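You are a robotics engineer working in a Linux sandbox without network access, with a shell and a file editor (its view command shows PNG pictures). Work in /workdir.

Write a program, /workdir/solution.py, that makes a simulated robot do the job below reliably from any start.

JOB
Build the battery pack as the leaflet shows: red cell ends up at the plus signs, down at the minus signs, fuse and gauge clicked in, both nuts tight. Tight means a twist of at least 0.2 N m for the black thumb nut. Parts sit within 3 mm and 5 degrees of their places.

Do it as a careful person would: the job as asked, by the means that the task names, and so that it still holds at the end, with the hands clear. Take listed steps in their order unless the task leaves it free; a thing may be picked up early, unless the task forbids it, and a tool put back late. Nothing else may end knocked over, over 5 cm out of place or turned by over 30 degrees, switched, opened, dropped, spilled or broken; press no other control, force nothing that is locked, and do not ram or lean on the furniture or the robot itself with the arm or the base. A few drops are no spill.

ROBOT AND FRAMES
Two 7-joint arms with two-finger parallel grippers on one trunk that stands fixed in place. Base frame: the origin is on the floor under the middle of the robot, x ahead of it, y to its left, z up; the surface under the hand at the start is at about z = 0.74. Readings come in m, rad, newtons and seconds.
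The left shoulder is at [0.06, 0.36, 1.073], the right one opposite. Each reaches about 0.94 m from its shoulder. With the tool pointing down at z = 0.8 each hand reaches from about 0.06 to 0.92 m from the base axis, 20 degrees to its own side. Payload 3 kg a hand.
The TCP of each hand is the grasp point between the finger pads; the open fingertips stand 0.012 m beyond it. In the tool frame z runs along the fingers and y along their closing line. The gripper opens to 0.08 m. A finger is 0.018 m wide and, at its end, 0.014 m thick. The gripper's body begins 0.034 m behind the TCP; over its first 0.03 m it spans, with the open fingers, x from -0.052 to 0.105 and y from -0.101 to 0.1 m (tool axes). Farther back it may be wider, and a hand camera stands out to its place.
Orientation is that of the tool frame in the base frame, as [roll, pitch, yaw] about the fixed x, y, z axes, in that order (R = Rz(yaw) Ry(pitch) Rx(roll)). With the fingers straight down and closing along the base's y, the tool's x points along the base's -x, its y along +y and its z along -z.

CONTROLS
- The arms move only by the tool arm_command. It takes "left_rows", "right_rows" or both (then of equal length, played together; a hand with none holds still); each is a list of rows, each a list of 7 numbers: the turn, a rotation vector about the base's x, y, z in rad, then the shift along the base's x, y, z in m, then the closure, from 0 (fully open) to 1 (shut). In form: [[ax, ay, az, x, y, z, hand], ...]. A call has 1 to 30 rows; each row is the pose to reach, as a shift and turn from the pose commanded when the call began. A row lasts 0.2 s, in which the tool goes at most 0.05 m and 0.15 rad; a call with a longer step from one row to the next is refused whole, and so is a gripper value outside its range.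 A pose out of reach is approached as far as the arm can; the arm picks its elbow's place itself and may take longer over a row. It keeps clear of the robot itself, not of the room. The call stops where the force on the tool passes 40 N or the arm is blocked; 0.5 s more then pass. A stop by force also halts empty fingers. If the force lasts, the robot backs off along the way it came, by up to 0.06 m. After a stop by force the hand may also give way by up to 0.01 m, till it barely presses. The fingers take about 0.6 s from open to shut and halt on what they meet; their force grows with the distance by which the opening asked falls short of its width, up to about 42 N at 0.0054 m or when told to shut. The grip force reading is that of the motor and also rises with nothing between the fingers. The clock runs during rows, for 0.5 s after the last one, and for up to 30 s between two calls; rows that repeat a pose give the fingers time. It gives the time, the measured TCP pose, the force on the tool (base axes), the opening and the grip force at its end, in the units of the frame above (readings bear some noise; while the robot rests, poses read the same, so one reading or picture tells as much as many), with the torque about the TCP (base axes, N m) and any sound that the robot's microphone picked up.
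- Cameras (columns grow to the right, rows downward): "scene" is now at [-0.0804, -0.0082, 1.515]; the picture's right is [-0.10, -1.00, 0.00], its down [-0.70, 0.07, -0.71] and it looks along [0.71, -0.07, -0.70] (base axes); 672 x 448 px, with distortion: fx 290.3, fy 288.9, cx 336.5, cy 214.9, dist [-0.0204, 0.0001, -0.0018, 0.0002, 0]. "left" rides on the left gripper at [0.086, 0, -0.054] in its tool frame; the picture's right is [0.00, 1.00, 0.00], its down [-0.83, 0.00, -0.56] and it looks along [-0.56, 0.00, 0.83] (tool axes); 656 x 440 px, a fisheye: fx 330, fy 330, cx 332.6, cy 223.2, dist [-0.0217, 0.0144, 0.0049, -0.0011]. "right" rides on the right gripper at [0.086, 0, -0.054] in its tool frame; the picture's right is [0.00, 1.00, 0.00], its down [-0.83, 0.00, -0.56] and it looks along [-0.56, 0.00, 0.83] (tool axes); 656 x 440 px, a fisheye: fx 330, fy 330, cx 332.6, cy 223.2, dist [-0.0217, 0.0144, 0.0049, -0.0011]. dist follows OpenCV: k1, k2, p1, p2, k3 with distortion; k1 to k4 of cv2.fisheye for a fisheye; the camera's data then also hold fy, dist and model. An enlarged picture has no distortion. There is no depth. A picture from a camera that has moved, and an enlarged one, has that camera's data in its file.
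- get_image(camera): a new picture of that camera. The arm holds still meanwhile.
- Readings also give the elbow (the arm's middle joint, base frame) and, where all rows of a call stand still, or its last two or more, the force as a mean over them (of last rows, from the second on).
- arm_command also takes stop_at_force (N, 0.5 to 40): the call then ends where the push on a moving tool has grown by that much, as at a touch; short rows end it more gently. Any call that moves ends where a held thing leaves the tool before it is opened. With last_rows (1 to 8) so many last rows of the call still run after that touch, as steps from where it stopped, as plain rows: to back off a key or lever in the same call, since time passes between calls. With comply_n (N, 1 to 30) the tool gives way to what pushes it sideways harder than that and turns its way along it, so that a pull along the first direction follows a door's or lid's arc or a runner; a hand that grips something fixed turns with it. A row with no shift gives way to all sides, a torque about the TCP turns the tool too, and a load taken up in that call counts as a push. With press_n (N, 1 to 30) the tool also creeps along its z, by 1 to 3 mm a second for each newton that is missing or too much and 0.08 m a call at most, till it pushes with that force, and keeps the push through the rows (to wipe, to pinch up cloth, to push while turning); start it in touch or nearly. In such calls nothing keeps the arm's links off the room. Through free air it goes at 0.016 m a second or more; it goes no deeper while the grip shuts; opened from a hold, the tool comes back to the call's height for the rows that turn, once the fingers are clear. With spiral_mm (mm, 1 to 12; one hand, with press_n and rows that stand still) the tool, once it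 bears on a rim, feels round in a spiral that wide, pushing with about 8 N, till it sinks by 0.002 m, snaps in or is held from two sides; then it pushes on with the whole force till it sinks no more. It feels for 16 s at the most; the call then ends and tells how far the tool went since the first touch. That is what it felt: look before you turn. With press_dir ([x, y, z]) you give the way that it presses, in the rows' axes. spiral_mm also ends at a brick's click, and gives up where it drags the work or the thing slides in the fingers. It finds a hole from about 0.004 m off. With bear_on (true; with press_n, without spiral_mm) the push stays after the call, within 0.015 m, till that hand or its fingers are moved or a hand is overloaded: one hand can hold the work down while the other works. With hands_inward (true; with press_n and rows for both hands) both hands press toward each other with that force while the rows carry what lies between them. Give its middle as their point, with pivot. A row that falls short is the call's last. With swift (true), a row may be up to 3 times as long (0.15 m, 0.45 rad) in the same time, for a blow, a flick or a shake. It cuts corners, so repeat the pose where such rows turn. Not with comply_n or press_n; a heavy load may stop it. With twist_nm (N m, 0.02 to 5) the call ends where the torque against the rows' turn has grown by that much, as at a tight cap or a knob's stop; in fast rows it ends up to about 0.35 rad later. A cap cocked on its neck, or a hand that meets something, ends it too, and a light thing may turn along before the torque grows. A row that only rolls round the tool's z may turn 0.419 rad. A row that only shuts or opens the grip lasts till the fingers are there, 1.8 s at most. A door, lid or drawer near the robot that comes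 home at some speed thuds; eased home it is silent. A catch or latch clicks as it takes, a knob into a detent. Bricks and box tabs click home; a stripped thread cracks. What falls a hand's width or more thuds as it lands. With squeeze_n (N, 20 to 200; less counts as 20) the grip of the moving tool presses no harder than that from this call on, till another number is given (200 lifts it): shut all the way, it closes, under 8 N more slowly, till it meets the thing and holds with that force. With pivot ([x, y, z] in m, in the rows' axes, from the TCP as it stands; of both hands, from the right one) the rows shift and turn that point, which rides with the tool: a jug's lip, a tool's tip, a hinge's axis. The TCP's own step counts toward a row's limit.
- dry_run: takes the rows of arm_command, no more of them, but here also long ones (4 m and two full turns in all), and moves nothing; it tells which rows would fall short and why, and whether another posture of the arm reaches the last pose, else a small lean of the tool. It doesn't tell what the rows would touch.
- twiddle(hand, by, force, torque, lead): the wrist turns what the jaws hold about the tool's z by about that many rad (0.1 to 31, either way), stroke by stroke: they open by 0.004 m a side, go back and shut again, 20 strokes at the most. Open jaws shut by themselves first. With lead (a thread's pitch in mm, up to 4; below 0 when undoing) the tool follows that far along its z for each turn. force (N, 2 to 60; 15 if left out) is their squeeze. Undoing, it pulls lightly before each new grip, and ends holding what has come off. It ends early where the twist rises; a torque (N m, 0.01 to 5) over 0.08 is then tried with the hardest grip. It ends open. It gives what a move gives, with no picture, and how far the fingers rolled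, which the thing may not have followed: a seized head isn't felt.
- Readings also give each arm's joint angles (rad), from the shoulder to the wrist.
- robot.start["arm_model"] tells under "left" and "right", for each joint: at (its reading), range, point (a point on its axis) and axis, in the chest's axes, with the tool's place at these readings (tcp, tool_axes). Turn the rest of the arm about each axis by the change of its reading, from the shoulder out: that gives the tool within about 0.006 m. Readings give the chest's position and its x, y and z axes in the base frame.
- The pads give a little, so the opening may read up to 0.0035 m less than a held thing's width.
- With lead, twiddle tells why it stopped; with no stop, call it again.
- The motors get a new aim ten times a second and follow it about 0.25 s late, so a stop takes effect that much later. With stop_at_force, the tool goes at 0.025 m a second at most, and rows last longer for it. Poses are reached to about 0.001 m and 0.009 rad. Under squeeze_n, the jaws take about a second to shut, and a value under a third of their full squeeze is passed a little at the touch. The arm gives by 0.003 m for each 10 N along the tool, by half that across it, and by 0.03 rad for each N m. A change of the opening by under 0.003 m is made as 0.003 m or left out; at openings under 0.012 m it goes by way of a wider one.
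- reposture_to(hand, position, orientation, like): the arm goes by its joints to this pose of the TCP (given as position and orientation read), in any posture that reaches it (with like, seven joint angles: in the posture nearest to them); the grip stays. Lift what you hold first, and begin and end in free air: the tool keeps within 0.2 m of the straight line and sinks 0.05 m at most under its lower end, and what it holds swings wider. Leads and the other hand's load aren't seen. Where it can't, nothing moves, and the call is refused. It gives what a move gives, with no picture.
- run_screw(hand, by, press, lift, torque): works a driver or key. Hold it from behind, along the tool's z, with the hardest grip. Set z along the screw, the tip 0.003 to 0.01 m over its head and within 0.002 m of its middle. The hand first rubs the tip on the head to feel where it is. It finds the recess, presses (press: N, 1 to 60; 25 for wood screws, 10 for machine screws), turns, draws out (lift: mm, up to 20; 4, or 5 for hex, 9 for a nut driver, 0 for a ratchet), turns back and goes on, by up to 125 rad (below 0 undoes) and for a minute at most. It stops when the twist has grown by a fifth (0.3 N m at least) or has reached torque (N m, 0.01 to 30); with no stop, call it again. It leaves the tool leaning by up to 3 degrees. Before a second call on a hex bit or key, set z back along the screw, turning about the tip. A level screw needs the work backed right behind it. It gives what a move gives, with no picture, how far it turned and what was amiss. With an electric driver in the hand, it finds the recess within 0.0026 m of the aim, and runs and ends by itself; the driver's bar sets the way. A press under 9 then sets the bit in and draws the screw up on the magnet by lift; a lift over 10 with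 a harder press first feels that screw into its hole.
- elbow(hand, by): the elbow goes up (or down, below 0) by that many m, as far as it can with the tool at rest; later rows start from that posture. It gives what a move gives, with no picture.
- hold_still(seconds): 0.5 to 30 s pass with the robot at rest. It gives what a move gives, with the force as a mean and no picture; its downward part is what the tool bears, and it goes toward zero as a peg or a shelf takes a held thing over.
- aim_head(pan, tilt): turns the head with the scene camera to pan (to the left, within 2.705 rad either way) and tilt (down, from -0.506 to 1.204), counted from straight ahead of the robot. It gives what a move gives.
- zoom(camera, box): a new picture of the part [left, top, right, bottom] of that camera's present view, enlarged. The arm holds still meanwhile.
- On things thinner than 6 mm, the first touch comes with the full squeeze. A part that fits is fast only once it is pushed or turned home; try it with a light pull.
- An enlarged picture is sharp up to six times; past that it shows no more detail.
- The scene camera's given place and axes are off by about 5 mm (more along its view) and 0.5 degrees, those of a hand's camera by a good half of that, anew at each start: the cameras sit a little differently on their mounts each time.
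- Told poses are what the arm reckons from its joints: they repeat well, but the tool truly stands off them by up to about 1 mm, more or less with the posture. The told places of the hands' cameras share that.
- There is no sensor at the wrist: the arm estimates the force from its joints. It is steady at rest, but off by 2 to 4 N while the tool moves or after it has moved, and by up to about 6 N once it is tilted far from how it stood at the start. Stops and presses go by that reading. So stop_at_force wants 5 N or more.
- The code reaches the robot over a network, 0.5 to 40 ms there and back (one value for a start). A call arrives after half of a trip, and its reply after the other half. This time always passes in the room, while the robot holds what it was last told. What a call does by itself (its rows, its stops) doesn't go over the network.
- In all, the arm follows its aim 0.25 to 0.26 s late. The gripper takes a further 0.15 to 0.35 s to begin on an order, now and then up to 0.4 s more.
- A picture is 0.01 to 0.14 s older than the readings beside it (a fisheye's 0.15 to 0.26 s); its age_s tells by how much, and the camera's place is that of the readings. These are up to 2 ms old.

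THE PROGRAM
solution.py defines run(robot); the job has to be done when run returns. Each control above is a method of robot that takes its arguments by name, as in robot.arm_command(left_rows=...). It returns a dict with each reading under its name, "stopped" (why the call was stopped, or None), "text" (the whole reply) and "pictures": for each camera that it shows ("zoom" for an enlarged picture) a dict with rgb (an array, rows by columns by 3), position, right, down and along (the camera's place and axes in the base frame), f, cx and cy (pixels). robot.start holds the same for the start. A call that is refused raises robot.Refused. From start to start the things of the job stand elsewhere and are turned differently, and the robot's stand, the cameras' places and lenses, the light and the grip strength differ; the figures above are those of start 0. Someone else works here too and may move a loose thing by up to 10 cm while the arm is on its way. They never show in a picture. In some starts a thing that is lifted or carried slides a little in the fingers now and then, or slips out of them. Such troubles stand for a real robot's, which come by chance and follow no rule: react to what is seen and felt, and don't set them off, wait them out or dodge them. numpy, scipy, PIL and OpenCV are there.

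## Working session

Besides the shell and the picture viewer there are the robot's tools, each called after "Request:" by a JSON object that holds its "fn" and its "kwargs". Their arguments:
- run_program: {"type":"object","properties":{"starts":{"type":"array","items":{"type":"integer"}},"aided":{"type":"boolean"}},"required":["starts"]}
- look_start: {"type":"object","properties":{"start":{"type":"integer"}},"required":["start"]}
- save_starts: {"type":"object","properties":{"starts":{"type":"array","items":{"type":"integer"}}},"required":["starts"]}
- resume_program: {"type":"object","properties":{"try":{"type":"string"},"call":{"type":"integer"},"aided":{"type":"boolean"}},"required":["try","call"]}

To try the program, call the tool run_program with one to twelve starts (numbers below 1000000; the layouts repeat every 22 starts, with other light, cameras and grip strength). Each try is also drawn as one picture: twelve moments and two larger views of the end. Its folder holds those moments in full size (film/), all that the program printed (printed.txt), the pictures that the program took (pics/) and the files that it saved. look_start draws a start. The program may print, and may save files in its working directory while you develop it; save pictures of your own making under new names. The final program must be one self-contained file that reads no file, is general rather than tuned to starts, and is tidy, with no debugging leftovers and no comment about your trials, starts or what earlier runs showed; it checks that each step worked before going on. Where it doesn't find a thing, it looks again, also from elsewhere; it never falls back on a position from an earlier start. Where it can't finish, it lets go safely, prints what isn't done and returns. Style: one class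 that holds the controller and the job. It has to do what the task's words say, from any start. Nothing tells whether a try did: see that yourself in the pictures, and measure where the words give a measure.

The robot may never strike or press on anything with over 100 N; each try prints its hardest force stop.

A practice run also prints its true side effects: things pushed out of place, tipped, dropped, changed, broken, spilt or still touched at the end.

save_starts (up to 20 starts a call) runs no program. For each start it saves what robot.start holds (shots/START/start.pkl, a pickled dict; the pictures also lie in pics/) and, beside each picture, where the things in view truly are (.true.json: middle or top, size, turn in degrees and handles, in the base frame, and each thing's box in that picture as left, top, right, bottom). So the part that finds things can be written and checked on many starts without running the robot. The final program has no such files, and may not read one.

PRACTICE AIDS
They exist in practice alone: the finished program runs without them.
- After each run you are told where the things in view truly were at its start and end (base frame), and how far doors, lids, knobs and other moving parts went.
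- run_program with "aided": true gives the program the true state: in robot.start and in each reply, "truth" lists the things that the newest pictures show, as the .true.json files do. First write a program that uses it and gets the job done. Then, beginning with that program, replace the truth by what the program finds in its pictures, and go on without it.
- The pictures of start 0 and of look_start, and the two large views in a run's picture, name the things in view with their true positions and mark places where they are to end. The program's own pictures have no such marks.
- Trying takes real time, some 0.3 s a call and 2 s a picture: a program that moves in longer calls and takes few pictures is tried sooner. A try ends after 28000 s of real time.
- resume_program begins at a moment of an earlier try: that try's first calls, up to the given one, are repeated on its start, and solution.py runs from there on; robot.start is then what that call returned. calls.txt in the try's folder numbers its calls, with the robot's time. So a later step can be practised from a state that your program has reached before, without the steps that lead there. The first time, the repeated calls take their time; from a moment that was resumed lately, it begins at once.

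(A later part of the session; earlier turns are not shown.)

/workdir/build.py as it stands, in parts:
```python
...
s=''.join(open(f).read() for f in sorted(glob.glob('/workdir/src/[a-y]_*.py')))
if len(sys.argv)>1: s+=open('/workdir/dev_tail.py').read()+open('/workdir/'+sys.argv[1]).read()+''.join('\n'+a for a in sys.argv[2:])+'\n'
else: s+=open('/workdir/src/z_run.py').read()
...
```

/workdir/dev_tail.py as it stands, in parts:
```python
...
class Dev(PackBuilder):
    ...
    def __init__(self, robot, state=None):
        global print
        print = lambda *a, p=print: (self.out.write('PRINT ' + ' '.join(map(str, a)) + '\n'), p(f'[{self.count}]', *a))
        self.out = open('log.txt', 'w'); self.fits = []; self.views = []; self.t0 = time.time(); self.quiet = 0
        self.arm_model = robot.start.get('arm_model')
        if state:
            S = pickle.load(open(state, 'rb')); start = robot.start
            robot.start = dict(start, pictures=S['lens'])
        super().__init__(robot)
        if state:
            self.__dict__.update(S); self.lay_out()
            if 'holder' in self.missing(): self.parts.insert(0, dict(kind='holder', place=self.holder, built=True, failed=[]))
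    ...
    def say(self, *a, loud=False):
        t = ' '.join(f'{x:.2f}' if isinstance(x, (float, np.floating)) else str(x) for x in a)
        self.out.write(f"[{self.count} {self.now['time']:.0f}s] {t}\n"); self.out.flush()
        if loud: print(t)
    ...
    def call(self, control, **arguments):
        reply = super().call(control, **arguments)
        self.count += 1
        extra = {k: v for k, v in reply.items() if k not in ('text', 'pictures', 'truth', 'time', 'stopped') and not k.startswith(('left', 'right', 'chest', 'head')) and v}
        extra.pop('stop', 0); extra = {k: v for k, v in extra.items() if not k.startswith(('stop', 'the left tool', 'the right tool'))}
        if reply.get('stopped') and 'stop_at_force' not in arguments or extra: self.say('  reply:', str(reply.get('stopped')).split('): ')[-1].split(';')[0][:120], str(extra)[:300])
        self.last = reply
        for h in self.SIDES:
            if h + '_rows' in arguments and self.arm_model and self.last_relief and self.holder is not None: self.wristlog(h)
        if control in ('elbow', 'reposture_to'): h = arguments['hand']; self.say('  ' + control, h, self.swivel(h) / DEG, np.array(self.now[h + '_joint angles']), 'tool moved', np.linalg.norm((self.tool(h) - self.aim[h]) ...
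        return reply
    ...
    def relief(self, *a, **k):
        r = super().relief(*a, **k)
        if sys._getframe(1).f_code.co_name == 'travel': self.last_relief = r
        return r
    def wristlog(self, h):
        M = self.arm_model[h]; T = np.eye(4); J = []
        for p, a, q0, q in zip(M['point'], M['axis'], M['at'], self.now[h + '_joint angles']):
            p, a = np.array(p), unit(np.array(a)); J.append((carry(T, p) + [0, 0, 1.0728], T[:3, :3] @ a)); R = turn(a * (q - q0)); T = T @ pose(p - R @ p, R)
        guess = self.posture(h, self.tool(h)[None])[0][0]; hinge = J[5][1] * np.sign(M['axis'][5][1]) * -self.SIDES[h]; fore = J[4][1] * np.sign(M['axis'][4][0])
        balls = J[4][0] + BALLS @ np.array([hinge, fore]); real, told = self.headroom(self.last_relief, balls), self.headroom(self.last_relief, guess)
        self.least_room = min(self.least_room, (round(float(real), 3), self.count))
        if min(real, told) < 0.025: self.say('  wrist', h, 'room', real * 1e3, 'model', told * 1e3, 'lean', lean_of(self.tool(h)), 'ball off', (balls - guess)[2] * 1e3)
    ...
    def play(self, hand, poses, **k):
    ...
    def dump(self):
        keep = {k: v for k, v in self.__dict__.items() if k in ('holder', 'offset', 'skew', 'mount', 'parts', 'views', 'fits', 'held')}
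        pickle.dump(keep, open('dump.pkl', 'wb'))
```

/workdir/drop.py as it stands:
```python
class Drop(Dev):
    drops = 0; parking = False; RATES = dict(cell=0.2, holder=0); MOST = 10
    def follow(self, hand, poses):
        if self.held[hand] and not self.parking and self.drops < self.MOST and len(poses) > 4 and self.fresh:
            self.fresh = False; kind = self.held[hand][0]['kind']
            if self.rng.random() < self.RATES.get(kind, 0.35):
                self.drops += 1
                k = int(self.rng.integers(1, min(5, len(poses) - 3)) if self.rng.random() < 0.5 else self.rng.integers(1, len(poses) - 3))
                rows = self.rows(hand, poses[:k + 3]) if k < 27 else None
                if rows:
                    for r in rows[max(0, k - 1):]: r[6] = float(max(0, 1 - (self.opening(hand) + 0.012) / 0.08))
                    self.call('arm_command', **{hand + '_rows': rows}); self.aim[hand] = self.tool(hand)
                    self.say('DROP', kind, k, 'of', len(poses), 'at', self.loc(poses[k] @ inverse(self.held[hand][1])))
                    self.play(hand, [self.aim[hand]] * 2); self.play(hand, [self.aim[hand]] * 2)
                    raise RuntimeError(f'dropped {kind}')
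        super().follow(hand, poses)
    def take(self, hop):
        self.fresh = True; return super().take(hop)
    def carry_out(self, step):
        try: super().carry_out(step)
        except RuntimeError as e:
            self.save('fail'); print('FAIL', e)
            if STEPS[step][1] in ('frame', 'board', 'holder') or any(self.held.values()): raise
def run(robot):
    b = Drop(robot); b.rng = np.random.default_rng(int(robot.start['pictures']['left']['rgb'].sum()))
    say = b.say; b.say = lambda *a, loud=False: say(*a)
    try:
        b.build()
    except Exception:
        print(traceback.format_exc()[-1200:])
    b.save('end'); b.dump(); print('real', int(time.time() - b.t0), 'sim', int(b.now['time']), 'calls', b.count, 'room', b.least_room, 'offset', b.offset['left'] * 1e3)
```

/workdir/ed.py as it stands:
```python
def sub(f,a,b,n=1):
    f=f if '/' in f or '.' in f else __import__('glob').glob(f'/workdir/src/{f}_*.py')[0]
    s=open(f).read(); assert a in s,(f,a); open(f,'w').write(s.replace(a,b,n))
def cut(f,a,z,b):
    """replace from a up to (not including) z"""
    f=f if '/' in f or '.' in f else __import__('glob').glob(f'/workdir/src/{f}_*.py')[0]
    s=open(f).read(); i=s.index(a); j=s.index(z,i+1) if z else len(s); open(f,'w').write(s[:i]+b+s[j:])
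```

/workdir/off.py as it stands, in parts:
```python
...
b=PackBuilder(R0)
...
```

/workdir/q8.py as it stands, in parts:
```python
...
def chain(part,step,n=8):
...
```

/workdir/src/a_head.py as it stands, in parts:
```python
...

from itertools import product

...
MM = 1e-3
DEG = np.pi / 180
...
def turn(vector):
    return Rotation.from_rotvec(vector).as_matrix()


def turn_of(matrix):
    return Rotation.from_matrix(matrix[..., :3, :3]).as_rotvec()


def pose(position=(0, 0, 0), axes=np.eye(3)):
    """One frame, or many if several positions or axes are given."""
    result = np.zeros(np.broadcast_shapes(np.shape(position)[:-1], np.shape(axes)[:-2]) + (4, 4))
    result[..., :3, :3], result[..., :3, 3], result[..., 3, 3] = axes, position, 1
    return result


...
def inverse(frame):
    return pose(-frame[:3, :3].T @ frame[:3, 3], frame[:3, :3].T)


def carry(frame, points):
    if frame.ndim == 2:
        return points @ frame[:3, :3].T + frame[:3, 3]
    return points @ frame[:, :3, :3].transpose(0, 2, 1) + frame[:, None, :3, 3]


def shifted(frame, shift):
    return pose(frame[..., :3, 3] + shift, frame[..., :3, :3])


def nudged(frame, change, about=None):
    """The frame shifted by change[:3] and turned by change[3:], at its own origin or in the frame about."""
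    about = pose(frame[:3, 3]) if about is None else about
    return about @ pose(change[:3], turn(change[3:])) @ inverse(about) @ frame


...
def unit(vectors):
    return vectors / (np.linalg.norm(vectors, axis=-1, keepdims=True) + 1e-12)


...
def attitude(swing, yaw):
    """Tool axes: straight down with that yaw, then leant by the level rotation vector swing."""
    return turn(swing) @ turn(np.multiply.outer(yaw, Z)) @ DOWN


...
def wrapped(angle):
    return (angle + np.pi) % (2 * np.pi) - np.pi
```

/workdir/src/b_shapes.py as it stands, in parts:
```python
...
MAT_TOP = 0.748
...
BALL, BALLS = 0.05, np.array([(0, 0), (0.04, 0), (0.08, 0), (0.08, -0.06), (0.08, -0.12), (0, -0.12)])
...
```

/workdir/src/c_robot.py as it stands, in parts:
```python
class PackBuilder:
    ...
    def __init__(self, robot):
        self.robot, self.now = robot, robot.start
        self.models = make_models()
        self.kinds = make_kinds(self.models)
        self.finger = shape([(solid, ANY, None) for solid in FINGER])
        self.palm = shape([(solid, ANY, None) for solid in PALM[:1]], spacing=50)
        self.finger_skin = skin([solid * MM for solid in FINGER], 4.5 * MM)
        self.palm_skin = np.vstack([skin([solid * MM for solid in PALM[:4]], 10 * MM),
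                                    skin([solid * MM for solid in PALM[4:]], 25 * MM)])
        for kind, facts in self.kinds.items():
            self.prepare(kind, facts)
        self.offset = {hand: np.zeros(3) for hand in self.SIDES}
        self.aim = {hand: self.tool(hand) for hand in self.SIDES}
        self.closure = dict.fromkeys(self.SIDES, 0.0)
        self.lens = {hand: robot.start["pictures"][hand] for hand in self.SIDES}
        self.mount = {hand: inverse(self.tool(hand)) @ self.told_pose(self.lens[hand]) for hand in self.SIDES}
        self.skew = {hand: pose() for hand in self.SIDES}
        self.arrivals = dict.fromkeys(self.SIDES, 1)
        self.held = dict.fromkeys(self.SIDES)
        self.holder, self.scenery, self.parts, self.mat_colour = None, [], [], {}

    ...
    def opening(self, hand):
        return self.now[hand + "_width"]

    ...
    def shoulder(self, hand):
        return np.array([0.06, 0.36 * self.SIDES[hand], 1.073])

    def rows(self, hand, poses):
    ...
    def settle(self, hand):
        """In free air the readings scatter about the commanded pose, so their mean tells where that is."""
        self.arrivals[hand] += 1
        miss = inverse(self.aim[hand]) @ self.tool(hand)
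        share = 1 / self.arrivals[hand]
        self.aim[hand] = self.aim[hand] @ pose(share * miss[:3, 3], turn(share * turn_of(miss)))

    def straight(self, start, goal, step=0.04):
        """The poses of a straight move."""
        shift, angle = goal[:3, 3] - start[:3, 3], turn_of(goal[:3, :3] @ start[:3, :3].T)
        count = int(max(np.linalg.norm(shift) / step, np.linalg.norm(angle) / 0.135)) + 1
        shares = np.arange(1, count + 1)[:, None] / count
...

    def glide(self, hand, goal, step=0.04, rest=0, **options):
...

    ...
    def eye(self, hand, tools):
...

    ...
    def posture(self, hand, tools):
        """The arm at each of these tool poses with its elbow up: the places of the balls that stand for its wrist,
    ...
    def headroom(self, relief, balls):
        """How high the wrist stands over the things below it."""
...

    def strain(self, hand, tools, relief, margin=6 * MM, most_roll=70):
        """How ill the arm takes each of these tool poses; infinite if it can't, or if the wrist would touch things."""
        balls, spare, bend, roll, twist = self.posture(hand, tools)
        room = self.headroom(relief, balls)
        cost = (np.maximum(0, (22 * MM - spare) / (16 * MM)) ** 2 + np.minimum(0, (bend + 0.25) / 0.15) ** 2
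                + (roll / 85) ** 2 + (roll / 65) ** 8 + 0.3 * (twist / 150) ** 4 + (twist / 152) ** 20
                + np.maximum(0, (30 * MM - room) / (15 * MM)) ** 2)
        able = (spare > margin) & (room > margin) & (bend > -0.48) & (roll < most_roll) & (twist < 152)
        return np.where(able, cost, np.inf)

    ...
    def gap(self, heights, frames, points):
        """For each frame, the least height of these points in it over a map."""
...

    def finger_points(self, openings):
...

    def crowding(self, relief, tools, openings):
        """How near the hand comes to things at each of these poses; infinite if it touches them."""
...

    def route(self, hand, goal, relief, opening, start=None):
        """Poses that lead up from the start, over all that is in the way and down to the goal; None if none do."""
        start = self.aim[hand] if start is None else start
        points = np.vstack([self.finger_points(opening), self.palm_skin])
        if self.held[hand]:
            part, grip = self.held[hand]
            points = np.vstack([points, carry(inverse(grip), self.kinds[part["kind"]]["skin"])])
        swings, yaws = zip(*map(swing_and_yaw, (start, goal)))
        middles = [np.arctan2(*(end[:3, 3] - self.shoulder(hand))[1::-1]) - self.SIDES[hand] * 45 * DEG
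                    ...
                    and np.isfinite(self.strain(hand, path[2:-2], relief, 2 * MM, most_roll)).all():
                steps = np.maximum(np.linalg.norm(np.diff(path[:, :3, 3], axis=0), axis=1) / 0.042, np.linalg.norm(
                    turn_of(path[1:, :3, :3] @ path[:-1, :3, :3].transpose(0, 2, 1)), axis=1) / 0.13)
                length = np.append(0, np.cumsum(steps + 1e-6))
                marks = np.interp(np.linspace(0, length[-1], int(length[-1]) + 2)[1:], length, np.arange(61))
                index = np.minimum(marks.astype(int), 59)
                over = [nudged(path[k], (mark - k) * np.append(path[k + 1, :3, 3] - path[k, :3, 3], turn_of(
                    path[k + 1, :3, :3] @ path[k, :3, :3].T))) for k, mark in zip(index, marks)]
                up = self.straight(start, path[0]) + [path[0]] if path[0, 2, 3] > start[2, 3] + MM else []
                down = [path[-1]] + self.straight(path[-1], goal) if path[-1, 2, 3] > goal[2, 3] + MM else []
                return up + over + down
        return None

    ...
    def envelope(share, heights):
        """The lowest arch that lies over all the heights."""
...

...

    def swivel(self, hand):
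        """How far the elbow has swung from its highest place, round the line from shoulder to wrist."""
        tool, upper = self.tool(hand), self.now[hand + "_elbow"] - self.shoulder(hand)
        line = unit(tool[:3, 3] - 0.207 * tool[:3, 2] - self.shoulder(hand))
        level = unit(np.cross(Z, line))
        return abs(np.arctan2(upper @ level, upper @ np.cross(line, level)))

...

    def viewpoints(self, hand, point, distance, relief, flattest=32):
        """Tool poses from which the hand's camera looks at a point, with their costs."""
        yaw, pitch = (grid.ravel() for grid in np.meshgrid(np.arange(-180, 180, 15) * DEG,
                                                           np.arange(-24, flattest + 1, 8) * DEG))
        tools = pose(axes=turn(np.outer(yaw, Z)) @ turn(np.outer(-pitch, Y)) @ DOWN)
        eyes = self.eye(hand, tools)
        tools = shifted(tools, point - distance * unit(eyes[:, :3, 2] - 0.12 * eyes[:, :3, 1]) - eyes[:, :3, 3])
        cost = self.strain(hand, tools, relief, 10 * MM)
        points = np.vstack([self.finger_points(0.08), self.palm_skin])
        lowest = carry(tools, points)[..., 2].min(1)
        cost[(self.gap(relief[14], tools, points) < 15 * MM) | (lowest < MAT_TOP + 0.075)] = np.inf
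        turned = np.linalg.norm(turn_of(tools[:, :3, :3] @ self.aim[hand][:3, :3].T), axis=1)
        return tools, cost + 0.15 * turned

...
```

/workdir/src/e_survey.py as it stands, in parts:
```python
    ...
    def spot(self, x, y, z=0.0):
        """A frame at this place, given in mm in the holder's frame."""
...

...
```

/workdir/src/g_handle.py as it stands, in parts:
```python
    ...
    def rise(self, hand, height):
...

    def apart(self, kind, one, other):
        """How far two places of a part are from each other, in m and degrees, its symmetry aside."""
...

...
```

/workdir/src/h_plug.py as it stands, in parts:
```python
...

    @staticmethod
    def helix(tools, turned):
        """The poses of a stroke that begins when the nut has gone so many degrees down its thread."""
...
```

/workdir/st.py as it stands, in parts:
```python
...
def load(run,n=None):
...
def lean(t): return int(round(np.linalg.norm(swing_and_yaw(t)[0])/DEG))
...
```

```bash
cd /workdir && python - <<'E'
from ed import *
sub('a','from itertools import product','from itertools import accumulate, product')
sub('c','''        self.offset = {hand: np.zeros(3) for hand in self.SIDES}
''','''        self.chest = pose(robot.start["chest position"])
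        self.arms = {hand: {name: np.array(value) for name, value in robot.start["arm_model"][hand].items()}
                     for hand in self.SIDES}
        self.offset = {hand: np.zeros(3) for hand in self.SIDES}
''')
sub('c','''        return np.array([0.06, 0.36 * self.SIDES[hand], 1.073])
''','''        return carry(self.chest, self.arms[hand]["point"][0])

    def joints(self, hand):
        return np.array(self.now[hand + "_joint angles"])
''')
sub('c','relief, margin=6 * MM, most_roll=70):','relief, margin=6 * MM):')
sub('c','(roll < most_roll)','(roll < 70)')
cut('c','    def route(self','    @staticmethod\n    def envelope','''    def chain(self, hand, joints):
        """The tool's pose at these joint angles, a point on each joint's axis, and those axes."""
        arm = self.arms[hand]
        turns = turn(arm["axis"] * (joints - arm["at"])[:, None])
        links = pose(arm["point"] - np.einsum("kij,kj->ki", turns, arm["point"]), turns)
        frames = np.array(list(accumulate(links, np.matmul, initial=self.chest)))[1:]
        points, axes = (np.einsum("kij,kj->ki", frames[:, :3, :3], arm[name]) for name in ("point", "axis"))
        return frames[-1] @ pose(arm["tcp"], arm["tool_axes"].T), points + frames[:, :3, 3], axes

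    def contortion(self, hand, joints):
        """How far the elbow has swung from its highest place, or the upper arm has rolled; 1 is too far to stay."""
        shoulder, elbow, wrist = self.chain(hand, joints)[1][[0, 3, 4]]
        level = unit(np.cross(Z, wrist - shoulder))
        swivel = np.arctan2((elbow - shoulder) @ level, (elbow - shoulder) @ np.cross(unit(wrist - shoulder), level))
        return max(abs(swivel) / (20 * DEG), abs(joints[2]) / 0.6)

    def rehearse(self, hand, poses, relief):
        """How ill the arm would follow these poses, turning its joints as little as it can, as it does.

        Up to 1 is well, and from 2 on it must not be tried."""
        joints, (lowest, highest), ill = self.joints(hand), self.arms[hand]["range"].T, 0.0
        for goal in poses:
            for _ in range(12):
                tool, points, axes = self.chain(hand, joints)
                miss = np.append((goal - tool)[:3, 3], turn_of(goal @ inverse(tool)))
                if np.linalg.norm(miss) < MM:
                    break
                slopes = np.hstack([np.cross(axes, tool[:3, 3] - points), axes])
                joints = np.clip(joints + slopes @ np.linalg.solve(slopes.T @ slopes + 1e-4 * np.eye(6), miss),
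                                 lowest, highest)
            room = self.headroom(relief, points[4] - self.SIDES[hand] * BALLS @ axes[[5, 4]])
            ill = max(ill, np.linalg.norm(miss) / (3 * MM), self.contortion(hand, joints) / 1.4, abs(joints[4]) / 1.7,
                      1.4 - np.minimum(joints - lowest, highest - joints).min() / 0.25, 2 - room / (15 * MM))
            if ill >= 2:
                break
        return ill

    def route(self, hand, goal, relief, opening):
        """Poses that lead up, over all that is in the way and down to the goal; None if none do."""
        start, points = self.aim[hand], np.vstack([self.finger_points(opening), self.palm_skin])
        if self.held[hand]:
            part, grip = self.held[hand]
            points = np.vstack([points, carry(inverse(grip), self.kinds[part["kind"]]["skin"])])
        swings, yaws = zip(*map(swing_and_yaw, (start, goal)))
        middles = [np.arctan2(*(end[:3, 3] - self.shoulder(hand))[1::-1]) - self.SIDES[hand] * 45 * DEG
                   for end in (start, goal)]
        yaws = [middle + wrapped(yaw - middle) for yaw, middle in zip(yaws, middles)]
        share = np.linspace(0, 1, 61)
        bump = np.minimum(1, 4 * np.minimum(share, 1 - share))
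        near = np.linalg.norm(goal[:2, 3] - start[:2, 3]) < 0.05 and abs(yaws[1] - yaws[0]) < 0.5
        best = (2, None)
        for pull, righting in product((0, 0.04, 0.09, -0.06, 0.16), (0, 0.5, 1)):
            places = start[:3, 3] + np.outer(share, goal[:3, 3] - start[:3, 3])
            places += (pull * bump)[:, None] * unit((self.shoulder(hand) - places) * [1, 0.5, 0])
            swing = (swings[0] + np.outer(share, swings[1] - swings[0])) * (1 - righting * bump)[:, None]
            path = pose(places, attitude(swing, yaws[0] + share * (yaws[1] - yaws[0])))
            lift = np.maximum(10 * MM - self.gap(relief[14], path, points),
                              35 * MM - self.headroom(relief, self.posture(hand, path)[0]))
            if not near:
                lift = np.maximum(lift, MAT_TOP + 0.075 - carry(path, points)[..., 2].min(1))
            path[:, 2, 3] = self.envelope(share, places[:, 2] + np.maximum(lift, 0))
            if path[:, 2, 3].max() < max(start[2, 3], goal[2, 3], 0.97) + 0.03:
                poses = self.straight(start, path[0]) * int(path[0, 2, 3] > start[2, 3] + MM) + self.paced(path)
                poses += self.straight(path[-1], goal) * int(path[-1, 2, 3] > goal[2, 3] + MM)
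                best = min(best, (self.rehearse(hand, poses, relief), poses), key=lambda option: option[0])
            if best[0] <= 1:
                break
        return best[1]

    @staticmethod
    def paced(path):
        """The poses along a path that lie one row apart."""
        steps = np.hstack([np.diff(path[:, :3, 3], axis=0), turn_of(path[1:] @ path[:-1].transpose(0, 2, 1))])
        rows = np.linalg.norm(steps.reshape(-1, 2, 3), axis=2) / (0.042, 0.13)
        length = np.append(0, np.cumsum(rows.max(1) + 1e-6))
        marks = np.interp(np.linspace(0, length[-1], int(length[-1]) + 2)[1:], length, np.arange(len(path)))
        index = np.minimum(marks.astype(int), len(steps) - 1)
        return [nudged(path[k], (mark - k) * steps[k]) for k, mark in zip(index, marks)]

''')
sub('c','turn_of(path[1:] @ path[:-1].transpose(0, 2, 1))])','turn_of(path[1:] @ np.linalg.inv(path[:-1]))])')
sub('c','''                poses = self.straight(start, path[0]) * int(path[0, 2, 3] > start[2, 3] + MM) + self.paced(path)
                poses += self.straight(path[-1], goal) * int(path[-1, 2, 3] > goal[2, 3] + MM)
''','''                up = self.straight(start, path[0]) + [path[0]] if path[0, 2, 3] > start[2, 3] + MM else []
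                down = [path[-1]] + self.straight(path[-1], goal) if path[-1, 2, 3] > goal[2, 3] + MM else []
                poses = up + self.paced(path) + down
''')
cut('c','    def swivel(self','    def viewpoints','''    def follow(self, hand, poses):
        """Goes along a route, and raises the elbow if it has strayed sideways."""
        stop = self.play(hand, poses + poses[-1:] * 2)
        if stop:
            self.rise(hand, 0.04)
            raise RuntimeError(f"the {hand} hand was stopped on its way: {stop}")
        if self.contortion(hand, self.joints(hand)) > 0.8:
            self.call("elbow", hand=hand, by=0.1)
            self.aim[hand], self.arrivals[hand] = self.tool(hand), 1
        if np.any(self.aim[hand] != poses[-1]):
            self.glide(hand, poses[-1], rest=2)

    def surroundings(self, hand):
        return self.relief([self.held[hand][0]] if self.held[hand] else [])

    def retire(self, hand):
        """Takes a hand out of the way, by its joints if there is no other route, and unwinds its arm there."""
        home = self.home(hand)
        if np.linalg.norm(self.aim[hand] - home) > 0.05:
            poses = self.route(hand, home, self.surroundings(hand), self.opening(hand))
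            if poses:
                self.follow(hand, poses)
            else:
                self.rise(hand, max(0, home[2, 3] - self.aim[hand][2, 3]))
        if np.linalg.norm(self.aim[hand] - home) > 0.05 or self.contortion(hand, self.joints(hand)) > 1:
            self.call("reposture_to", hand=hand, position=list(home[:3, 3] - self.offset[hand]),
                      orientation=[np.pi, 0, np.pi], like=[0, -0.5, 0, 2.7, 0, 1, 0])
            self.aim[hand], self.arrivals[hand] = self.tool(hand), 1

    def travel(self, hand, goal, opening=None):
        """Moves a hand, and what it holds, to a pose in free air; the other hand gets out of the way first."""
        self.retire(self.OTHER[hand])
        relief, widest = self.surroundings(hand), max(self.opening(hand), opening or 0)
        poses = self.route(hand, goal, relief, widest)
        if poses is None:
            self.retire(hand)
            poses = self.route(hand, goal, relief, widest)
        if poses is None:
            raise RuntimeError(f"no way for the {hand} hand")
        if opening is not None:
            self.closure[hand] = float(np.clip(1 - opening / 0.08, 0, 1))
        self.follow(hand, poses)
        if np.linalg.norm(self.tool(hand)[:3, 3] - goal[:3, 3]) > 12 * MM:
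            raise RuntimeError(f"the {hand} hand fell short")
        self.settle(hand)

''')
sub('dev_tail.py',"robot.start = dict(start, pictures=S['lens'])","robot.start = dict(start, pictures=S['lens'], arm_model=S['arm_model']); robot.start.setdefault('chest position', [0.0003, 0.0001, 1.0728])")
sub('dev_tail.py',"self.swivel(h) / DEG","self.contortion(h, self.joints(h))")
sub('dev_tail.py',"if sys._getframe(1).f_code.co_name == 'travel'","if sys._getframe(1).f_code.co_name == 'surroundings'")
sub('dev_tail.py',"    def wristlog(self, h):","""    def rehearse(self, *a):
        r = super().rehearse(*a); self.ills.append(round(r, 1)); return r
    def route(self, hand, *a):
        self.ills = []; r = super().route(hand, *a)
        if len(self.ills) != 1 or self.ills[0] > 1: self.say('  route', hand, r is not None, self.ills)
        return r
    def wristlog(self, h):""")
E
grep -n "self.home\|travel(" src/*
```

```text
src/c_robot.py:349:        home = self.home(hand)
src/c_robot.py:361:    def travel(self, hand, goal, opening=None):
src/c_robot.py:398:        self.travel(hand, tools[cost.argmin()], 0.08)
src/e_survey.py:31:            self.travel(hand, pose((x - 0.19, y, 1.05), DOWN), 0.08)
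src/g_handle.py:36:        self.travel(hand, shifted(hop["take"], height * Z), opening)
src/g_handle.py:101:        self.travel(hand, over @ grip)
src/g_handle.py:135:        self.travel(hand, shifted(tools[cost.argmin()], 0.07 * Z))
src/g_handle.py:155:        self.travel(hand, shifted(tools[cost.argmin()], 0.03 * Z))
```

```bash
cd /workdir && cat > x3.py <<'E'
exec(open('st.py').read())
import re,collections
np.set_printoptions(precision=2,suppress=True,linewidth=200)
Q={};stat=collections.Counter()
def ik(h,q,goal,n=15):
    lo,hi=b.arms[h]['range'].T
    for i in range(n):
        T,P,A=b.chain(h,q);e=np.append((goal-T)[:3,3],turn_of(goal@inverse(T)))
        if np.linalg.norm(e)<2e-4: break
        J=np.hstack([np.cross(A,T[:3,3]-P),A]);dq=J@np.linalg.solve(J.T@J+1e-4*np.eye(6),e);q=np.clip(q+dq*min(1,.3/abs(dq).max()),lo,hi)
    return q
def elbow(h,q):
    T,P,A=b.chain(h,q);z0=P[3,2];lo,hi=b.arms[h]['range'].T
    for i in range(80):
        _,P,A=b.chain(h,q);J=np.hstack([np.cross(A,T[:3,3]-P),A]);n=np.linalg.svd(J)[0][:,6]
        c=[ik(h,q+s*.04*n,T) for s in (1,-1)];z=[b.chain(h,x)[1][3,2] for x in c];k=int(np.argmax(z))
        if z[k]<=P[3,2]+1e-5 or z[k]>z0+.1 or (c[k]<=lo).any() or (c[k]>=hi).any(): break
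        q=c[k]
    return q
b.joints=lambda h:Q[h]
b.tool=lambda h:b.aim[h]
b.opening=lambda h:.04
b.settle=lambda h:0
def play(h,poses,**k):
    for p in poses:
        for x in b.straight(b.aim[h],p): Q[h]=ik(h,Q[h],x)
        b.aim[h]=p
b.play=play
def call(c,hand,**k):
    stat[c]+=1
    if c=='elbow': Q[hand]=elbow(hand,Q[hand])
    else:
        if np.linalg.norm(b.aim[hand]-b.home(hand))>.05: stat['far reposture']+=1;print('  far reposture',desc(hand,b.aim[hand]),Q[hand])
        b.aim[hand]=b.home(hand);Q[hand]=ik(hand,np.array([0,-.5,0,2.7,0,1,0.]),b.aim[hand],50)
b.call=call
def desc(h,T): return f"{h} {T[:3,3]} lean {lean(T)} "+str(np.array([x[0] for x in b.posture(h,T[None])[1:]]))
ills=[];reh=b.rehearse;rt=b.route
def rehearse(*a): r=reh(*a);ills.append(round(float(r),1));return r
def route(h,g,*a):
    ills.clear();r=rt(h,g,*a);m=min(ills or [9]);stat['first' if m<=1 and len(ills)==1 else 'good' if m<=1 else 'fair' if m<1.4 else 'poor' if m<2 else 'none']+=1
    if m>=1.4: print('  ',tag,ills,'\n      ',desc(h,b.aim[h]),Q[h],'->',desc(h,g))
    return r
b.rehearse=rehearse;b.route=route
def reset():
    for h in b.SIDES: b.aim[h]=b.home(h);Q[h]=ik(h,np.array([0,-.5,0,2.7,0,1,0.]),b.aim[h],50)
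if __name__=='__main__' and sys.argv[1]!='r':
  for run in sys.argv[1:]:
    D=pickle.load(open(f'runs/{run}/dump.pkl','rb'));ns=sorted(int(re.findall(r'state(\d+)',f)[0]) for f in glob.glob(f'runs/{run}/state*.pkl'));cur=None;t=time.time()
    load(run,ns[0]);reset()
    for v in D['views']:
        n=max([k for k in ns if k<v['number']] or [ns[0]])
        if n!=cur:
            aim=dict(b.aim);load(run,n);b.aim=aim;cur=n;b.held=dict.fromkeys(b.SIDES);rel=b.relief();b.surroundings=lambda h:rel
        h,g=v['hand'],v['tool'];tag=f"{run}:{v['number']}"
        if np.linalg.norm((g-b.aim[h])[:2,3])<.06 and np.linalg.norm(turn_of(g@inverse(b.aim[h])))<.1: b.play(h,[g]);continue
        try: b.travel(h,g)
        except RuntimeError as e: print(tag,e);stat['fail']+=1
    print(run,dict(stat),round(time.time()-t),flush=True);stat.clear()
elif __name__=='__main__':
  rng=np.random.default_rng(int(sys.argv[3]));load(sys.argv[2],0);b.held=dict.fromkeys(b.SIDES);rel=b.relief();b.surroundings=lambda h:rel;reset();k=0;t=time.time()
  while k<300:
    h=list(b.SIDES)[k//10%2];a=rng.uniform(0,7);p=b.spot(rng.uniform(-380,420),rng.uniform(-180,130),rng.choice([10,40,110]))[:3,3]
    g=pose(p,attitude(rng.uniform(0,53)*DEG*np.array([np.cos(a),np.sin(a),0]),rng.uniform(0,7)))
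    s=max(b.strain(h,shifted(g,u*Z)[None],rel)[0] for u in (0,.05))
    if s>6 or b.crowding(rel,g[None],np.array([.04]))[0]==np.inf: continue
    k+=1;tag=k
    try: b.travel(h,shifted(g,.035*Z));b.play(h,[g]);e=np.linalg.norm((b.chain(h,Q[h])[0]-g)[:3,3]);stat['short']+=e>.002;b.play(h,[shifted(g,.035*Z)])
    except RuntimeError as e: print(tag,e);stat['fail']+=1
  print(dict(stat),round(time.time()-t))
E
export OMP_NUM_THREADS=1; (python x3.py 052_start11 052_start12 052_start16 052_start19 052_start21 052_start17 > v/x3a.txt 2>&1 &) ; python x3.py r 052_start12 0 2>&1 | tail -50 | cut -c1-250; cat v/x3a.txt | cut -c1-250
```

```text
   3 [1.4, 1.4, 1.4, 1.5, 1.5, 1.5, 1.4, 1.5, 1.5, 6.3, 6.2, 6.2, 1.4, 1.5, 1.5] 
       left [ 0.71 -0.14  0.82] lean 21 [  0.03   0.63  17.55 150.36] [ 0.68  1.09  0.02  1.07 -0.39  0.76  1.89] -> left [0.74 0.02 0.89] lean 3 [  0.03   0.92   0.14 126.16]
   4 [1.7, 1.7, 1.7, 1.7, 1.7, 1.7, 1.6, 1.6, 1.6, 6.3, 6.2, 6.3, 1.4, 1.5, 1.5] 
       left [0.74 0.02 0.89] lean 3 [  0.03   0.92   0.14 126.16] [ 0.46  0.93  0.    1.09 -0.    1.17 -2.99] -> left [0.72 0.05 0.89] lean 38 [  0.1    0.52  41.68 118.28]
   15 [1.5, 1.4, 1.4, 1.4, 1.4, 1.4, 1.4, 1.4, 1.4, 1.5, 1.4, 10.5, 1.4, 1.4, 1.4] 
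       right [0.68 0.24 0.89] lean 38 [ 0.04  0.3  24.4  36.12] [ 0.96  1.05 -0.3   1.12  0.93  0.48 -0.42] -> right [ 0.75 -0.41  0.89] lean 41 [  0.18   0.05  63.23 102.32]
   26 [2.1, 2.0, 2.0, 2.1, 2.0, 2.0, 2.0, 1.9, 1.9, 2.0, 2.0, 2.0, 2.0, 1.7, 1.8] 
       left [ 0.54 -0.    0.89] lean 39 [  0.24   0.22  56.87 120.66] [ 0.62  0.37  0.11  2.13 -1.21  0.68  1.46] -> left [ 0.5  -0.29  0.89] lean 38 [  0.1    0.3   44.3  136.86]
   37 [4.4, 8.0, 3.3, 2.9, 7.2, 2.9, 5.3, 5.3, 3.7, 6.7, 2.8, 8.6, 22.4, 11.4, 7.8] 
       right [ 0.61 -0.33  0.89] lean 45 [ 0.27  0.23 60.55 94.67] [ 0.28  0.28 -0.08  2.26 -1.21  0.78 -2.34] -> right [0.59 0.25 0.89] lean 37 [  0.07   0.39  40.73 148.04]
   37 [18.3, 5.5, 9.5, 18.4, 15.7, 5.2, 10.1, 20.6, 14.3, 5.9, 4.5, 4.0, 4.7, 19.6, 16.7] 
       right [ 0.42 -0.42  1.03] lean 0 [ 0.4   0.82  0.   35.51] [ 0.   -0.53 -0.17  2.7  -0.1   0.97 -0.08] -> right [0.59 0.25 0.89] lean 37 [  0.07   0.39  40.73 148.04]
37 no way for the right hand
   48 [1.6, 1.6, 1.6, 1.6, 1.6, 1.6, 1.6, 1.6, 1.6, 6.2, 6.2, 1.5, 1.5, 1.5, 1.5] 
       left [0.79 0.1  0.82] lean 9 [ 0.01  0.92  6.96 95.28] [0.3  1.15 0.02 0.87 0.12 1.2  0.88] -> left [ 0.58 -0.13  0.82] lean 37 [  0.04   0.79  30.61 118.25]
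   51 [2.0, 9.5, 25.2, 2.0, 2.1, 102.2, 2.1, 2.0, 2.1, 28.7, 11.4, 18.7, 10.5, 13.4, 13.2] 
       right [ 0.42 -0.42  1.03] lean 0 [ 0.4   0.82  0.   35.51] [ 0.11 -0.54 -0.28  2.7  -0.17  0.98 -0.03] -> right [ 0.5  -0.25  0.82] lean 33 [  0.34   0.25  53.36 124.92]
   51 [2.0, 9.5, 25.2, 2.0, 2.1, 102.2, 2.1, 2.0, 2.1, 28.7, 11.4, 18.7, 10.5, 13.4, 13.2] 
       right [ 0.42 -0.42  1.03] lean 0 [ 0.4   0.82  0.   35.51] [ 0.11 -0.54 -0.28  2.7  -0.17  0.98 -0.03] -> right [ 0.5  -0.25  0.82] lean 33 [  0.34   0.25  53.36 124.92]
51 no way for the right hand
   106 [2.1, 2.1, 2.2, 2.1, 2.2, 2.0, 2.0, 2.1, 2.2, 2.0, 2.1, 2.1, 1.8, 2.0, 2.1] 
       left [0.76 0.35 0.82] lean 20 [ 0.08  0.78 19.42 61.28] [ 0.11  0.85 -0.03  1.43 -0.37  1.01  0.3 ] -> left [ 0.5  -0.32  0.89] lean 46 [  0.03   0.5   47.18 108.01]
   132 [1.9, 1.7, 2.8, 2.0, 1.7, 1.6, 2.0, 1.7, 1.6, 1.7, 5.3, 6.4, 2.1, 1.7, 1.5] 
       right [0.67 0.29 0.89] lean 42 [ 0.03  0.24  0.69 73.97] [ 0.76  1.11  0.08  1.06 -0.18  0.25 -1.98] -> right [ 0.76 -0.22  0.89] lean 44 [  0.08   0.62  41.86 122.84]
   135 [1.7, 1.6, 6.0, 1.7, 1.7, 1.6, 1.7, 1.7, 1.6, 2.4, 44.6, 6.8, 1.7, 1.7, 1.6] 
       right [0.62 0.26 0.89] lean 22 [ 0.04  0.58  0.69 29.71] [ 1.04  0.99 -0.31  1.16  0.36  0.65 -0.44] -> right [0.79 0.03 0.89] lean 41 [ 0.04  0.45 43.17 95.86]
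   164 [9.0, 33.7, 63.3, 40.5, 71.2, 5.7, 11.5, 29.4, 26.3, 9.6, 24.3, 22.0, 49.7, 46.9, 19.1] 
       left [0.73 0.23 0.89] lean 21 [ 0.06  0.95 10.43 51.43] [ 0.32  0.79 -0.11  1.31 -0.13  1.34  0.08] -> left [0.5  0.22 0.89] lean 53 [  0.34   0.2   65.81 128.52]
   164 [24.1, 31.9, 62.5, 4.1, 18.3, 43.2, 6.2, 2.7, 7.2, 63.0, 43.6, 59.7, 31.5, 22.8, 4.6] 
       left [0.42 0.42 1.03] lean 0 [ 0.4   0.82  0.   35.55] [ 0.12 -0.54 -0.28  2.7  -0.17  0.98 -0.03] -> left [0.5  0.22 0.89] lean 53 [  0.34   0.2   65.81 128.52]
164 no way for the left hand
   194 [67.3, 10.3, 145.9, 7.2, 23.1, 141.7, 20.6, 34.6, 8.6, 47.7, 153.2, 152.3, 3.3, 2.3, 24.0] 
       right [ 0.5  -0.17  0.89] lean 0 [ 0.33  0.53  0.4  15.09] [ 0.04  0.1   0.36  2.49 -0.07  0.56 -1.  ] -> right [ 0.57 -0.26  0.89] lean 35 [ 0.34 -0.15 51.81 55.7 ]
   194 [2.2, 127.6, 133.9, 2.1, 104.4, 129.7, 2.2, 2.1, 3.1, 129.6, 136.0, 138.2, 40.1, 15.6, 2.5] 
       right [ 0.42 -0.42  1.03] lean 0 [ 0.4   0.82  0.   35.51] [-0.32 -0.53  0.16  2.7   0.1   0.97 -0.24] -> right [ 0.57 -0.26  0.89] lean 35 [ 0.34 -0.15 51.81 55.7 ]
194 no way for the right hand
   229 [2.0, 2.0, 2.0, 2.0, 2.0, 2.0, 2.0, 2.0, 2.0, 1.9, 1.9, 1.8, 2.0, 2.0, 2.0] 
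       left [0.8  0.2  0.82] lean 9 [  0.02   0.93   3.24 136.21] [ 0.09  1.08  0.19  0.99 -0.12  1.21  1.66] -> left [ 0.56 -0.19  0.82] lean 18 [  0.1    0.48  18.17 147.83]
   277 [2.0, 2.1, 2.1, 2.1, 2.1, 2.1, 2.1, 2.1, 2.0, 2.1, 2.0, 2.0, 1.9, 2.0, 2.0] 
       right [ 0.75 -0.14  0.89] lean 18 [  0.11   0.61  19.47 101.56] [ 0.39  0.67 -0.05  1.62 -0.37  0.72  1.01] -> right [0.51 0.3  0.89] lean 46 [ 0.07  0.35 51.5  99.14]
   278 [1.5, 1.4, 5.6, 1.5, 1.4, 1.4, 1.4, 1.4, 1.4, 1.4, 6.3, 8.7, 1.4, 1.4, 1.4] 
       right [0.51 0.3  0.89] lean 46 [ 0.07  0.35 51.5  99.14] [ 0.83  0.88  0.07  1.33  0.99  0.79 -2.58] -> right [0.76 0.14 0.89] lean 37 [ 0.05  0.31 14.66 88.92]
   294 [] 
       right [ 0.8  -0.3   0.89] lean 24 [ 0.02  0.94 16.92 31.12] [ 0.2   1.04 -0.06  0.89 -0.29  1.46 -1.34] -> right [ 0.7  -0.41  0.89] lean 41 [ 0.13  0.7  35.89 43.2 ]
   294 [] 
       right [ 0.42 -0.42  1.03] lean 0 [ 0.4   0.82  0.   35.51] [ 0.07 -0.53 -0.23  2.7  -0.14  0.97 -0.05] -> right [ 0.7  -0.41  0.89] lean 41 [ 0.13  0.7  35.89 43.2 ]
294 no way for the right hand
{'first': 296, 'short': np.int64(0), 'poor': 11, 'elbow': 92, 'good': 13, 'none': 10, 'fail': 5, 'fair': 8} 24
052_start11 {'first': 115, 'good': 2, 'elbow': 21, 'fair': 6} 10
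052_start12 {'first': 52, 'elbow': 4} 3
   052_start16:330 [30.3, 2.8, 1.4, 38.2, 13.6, 3.6, 2.2, 28.3, 8.1, 1.6, 1.4, 1.4, 23.6, 11.6, 5.0] 
       right [ 0.42 -0.42  1.03] lean 0 [ 0.4   0.82  0.   35.51] [ 0.18 -0.55 -0.34  2.69 -0.21  0.98  0.  ] -> right [ 0.67 -0.22  0.8 ] lean 30 [  0.24  -0.16  32.48 123.04]
052_start16 {'first': 57, 'elbow': 5, 'poor': 1} 4
```

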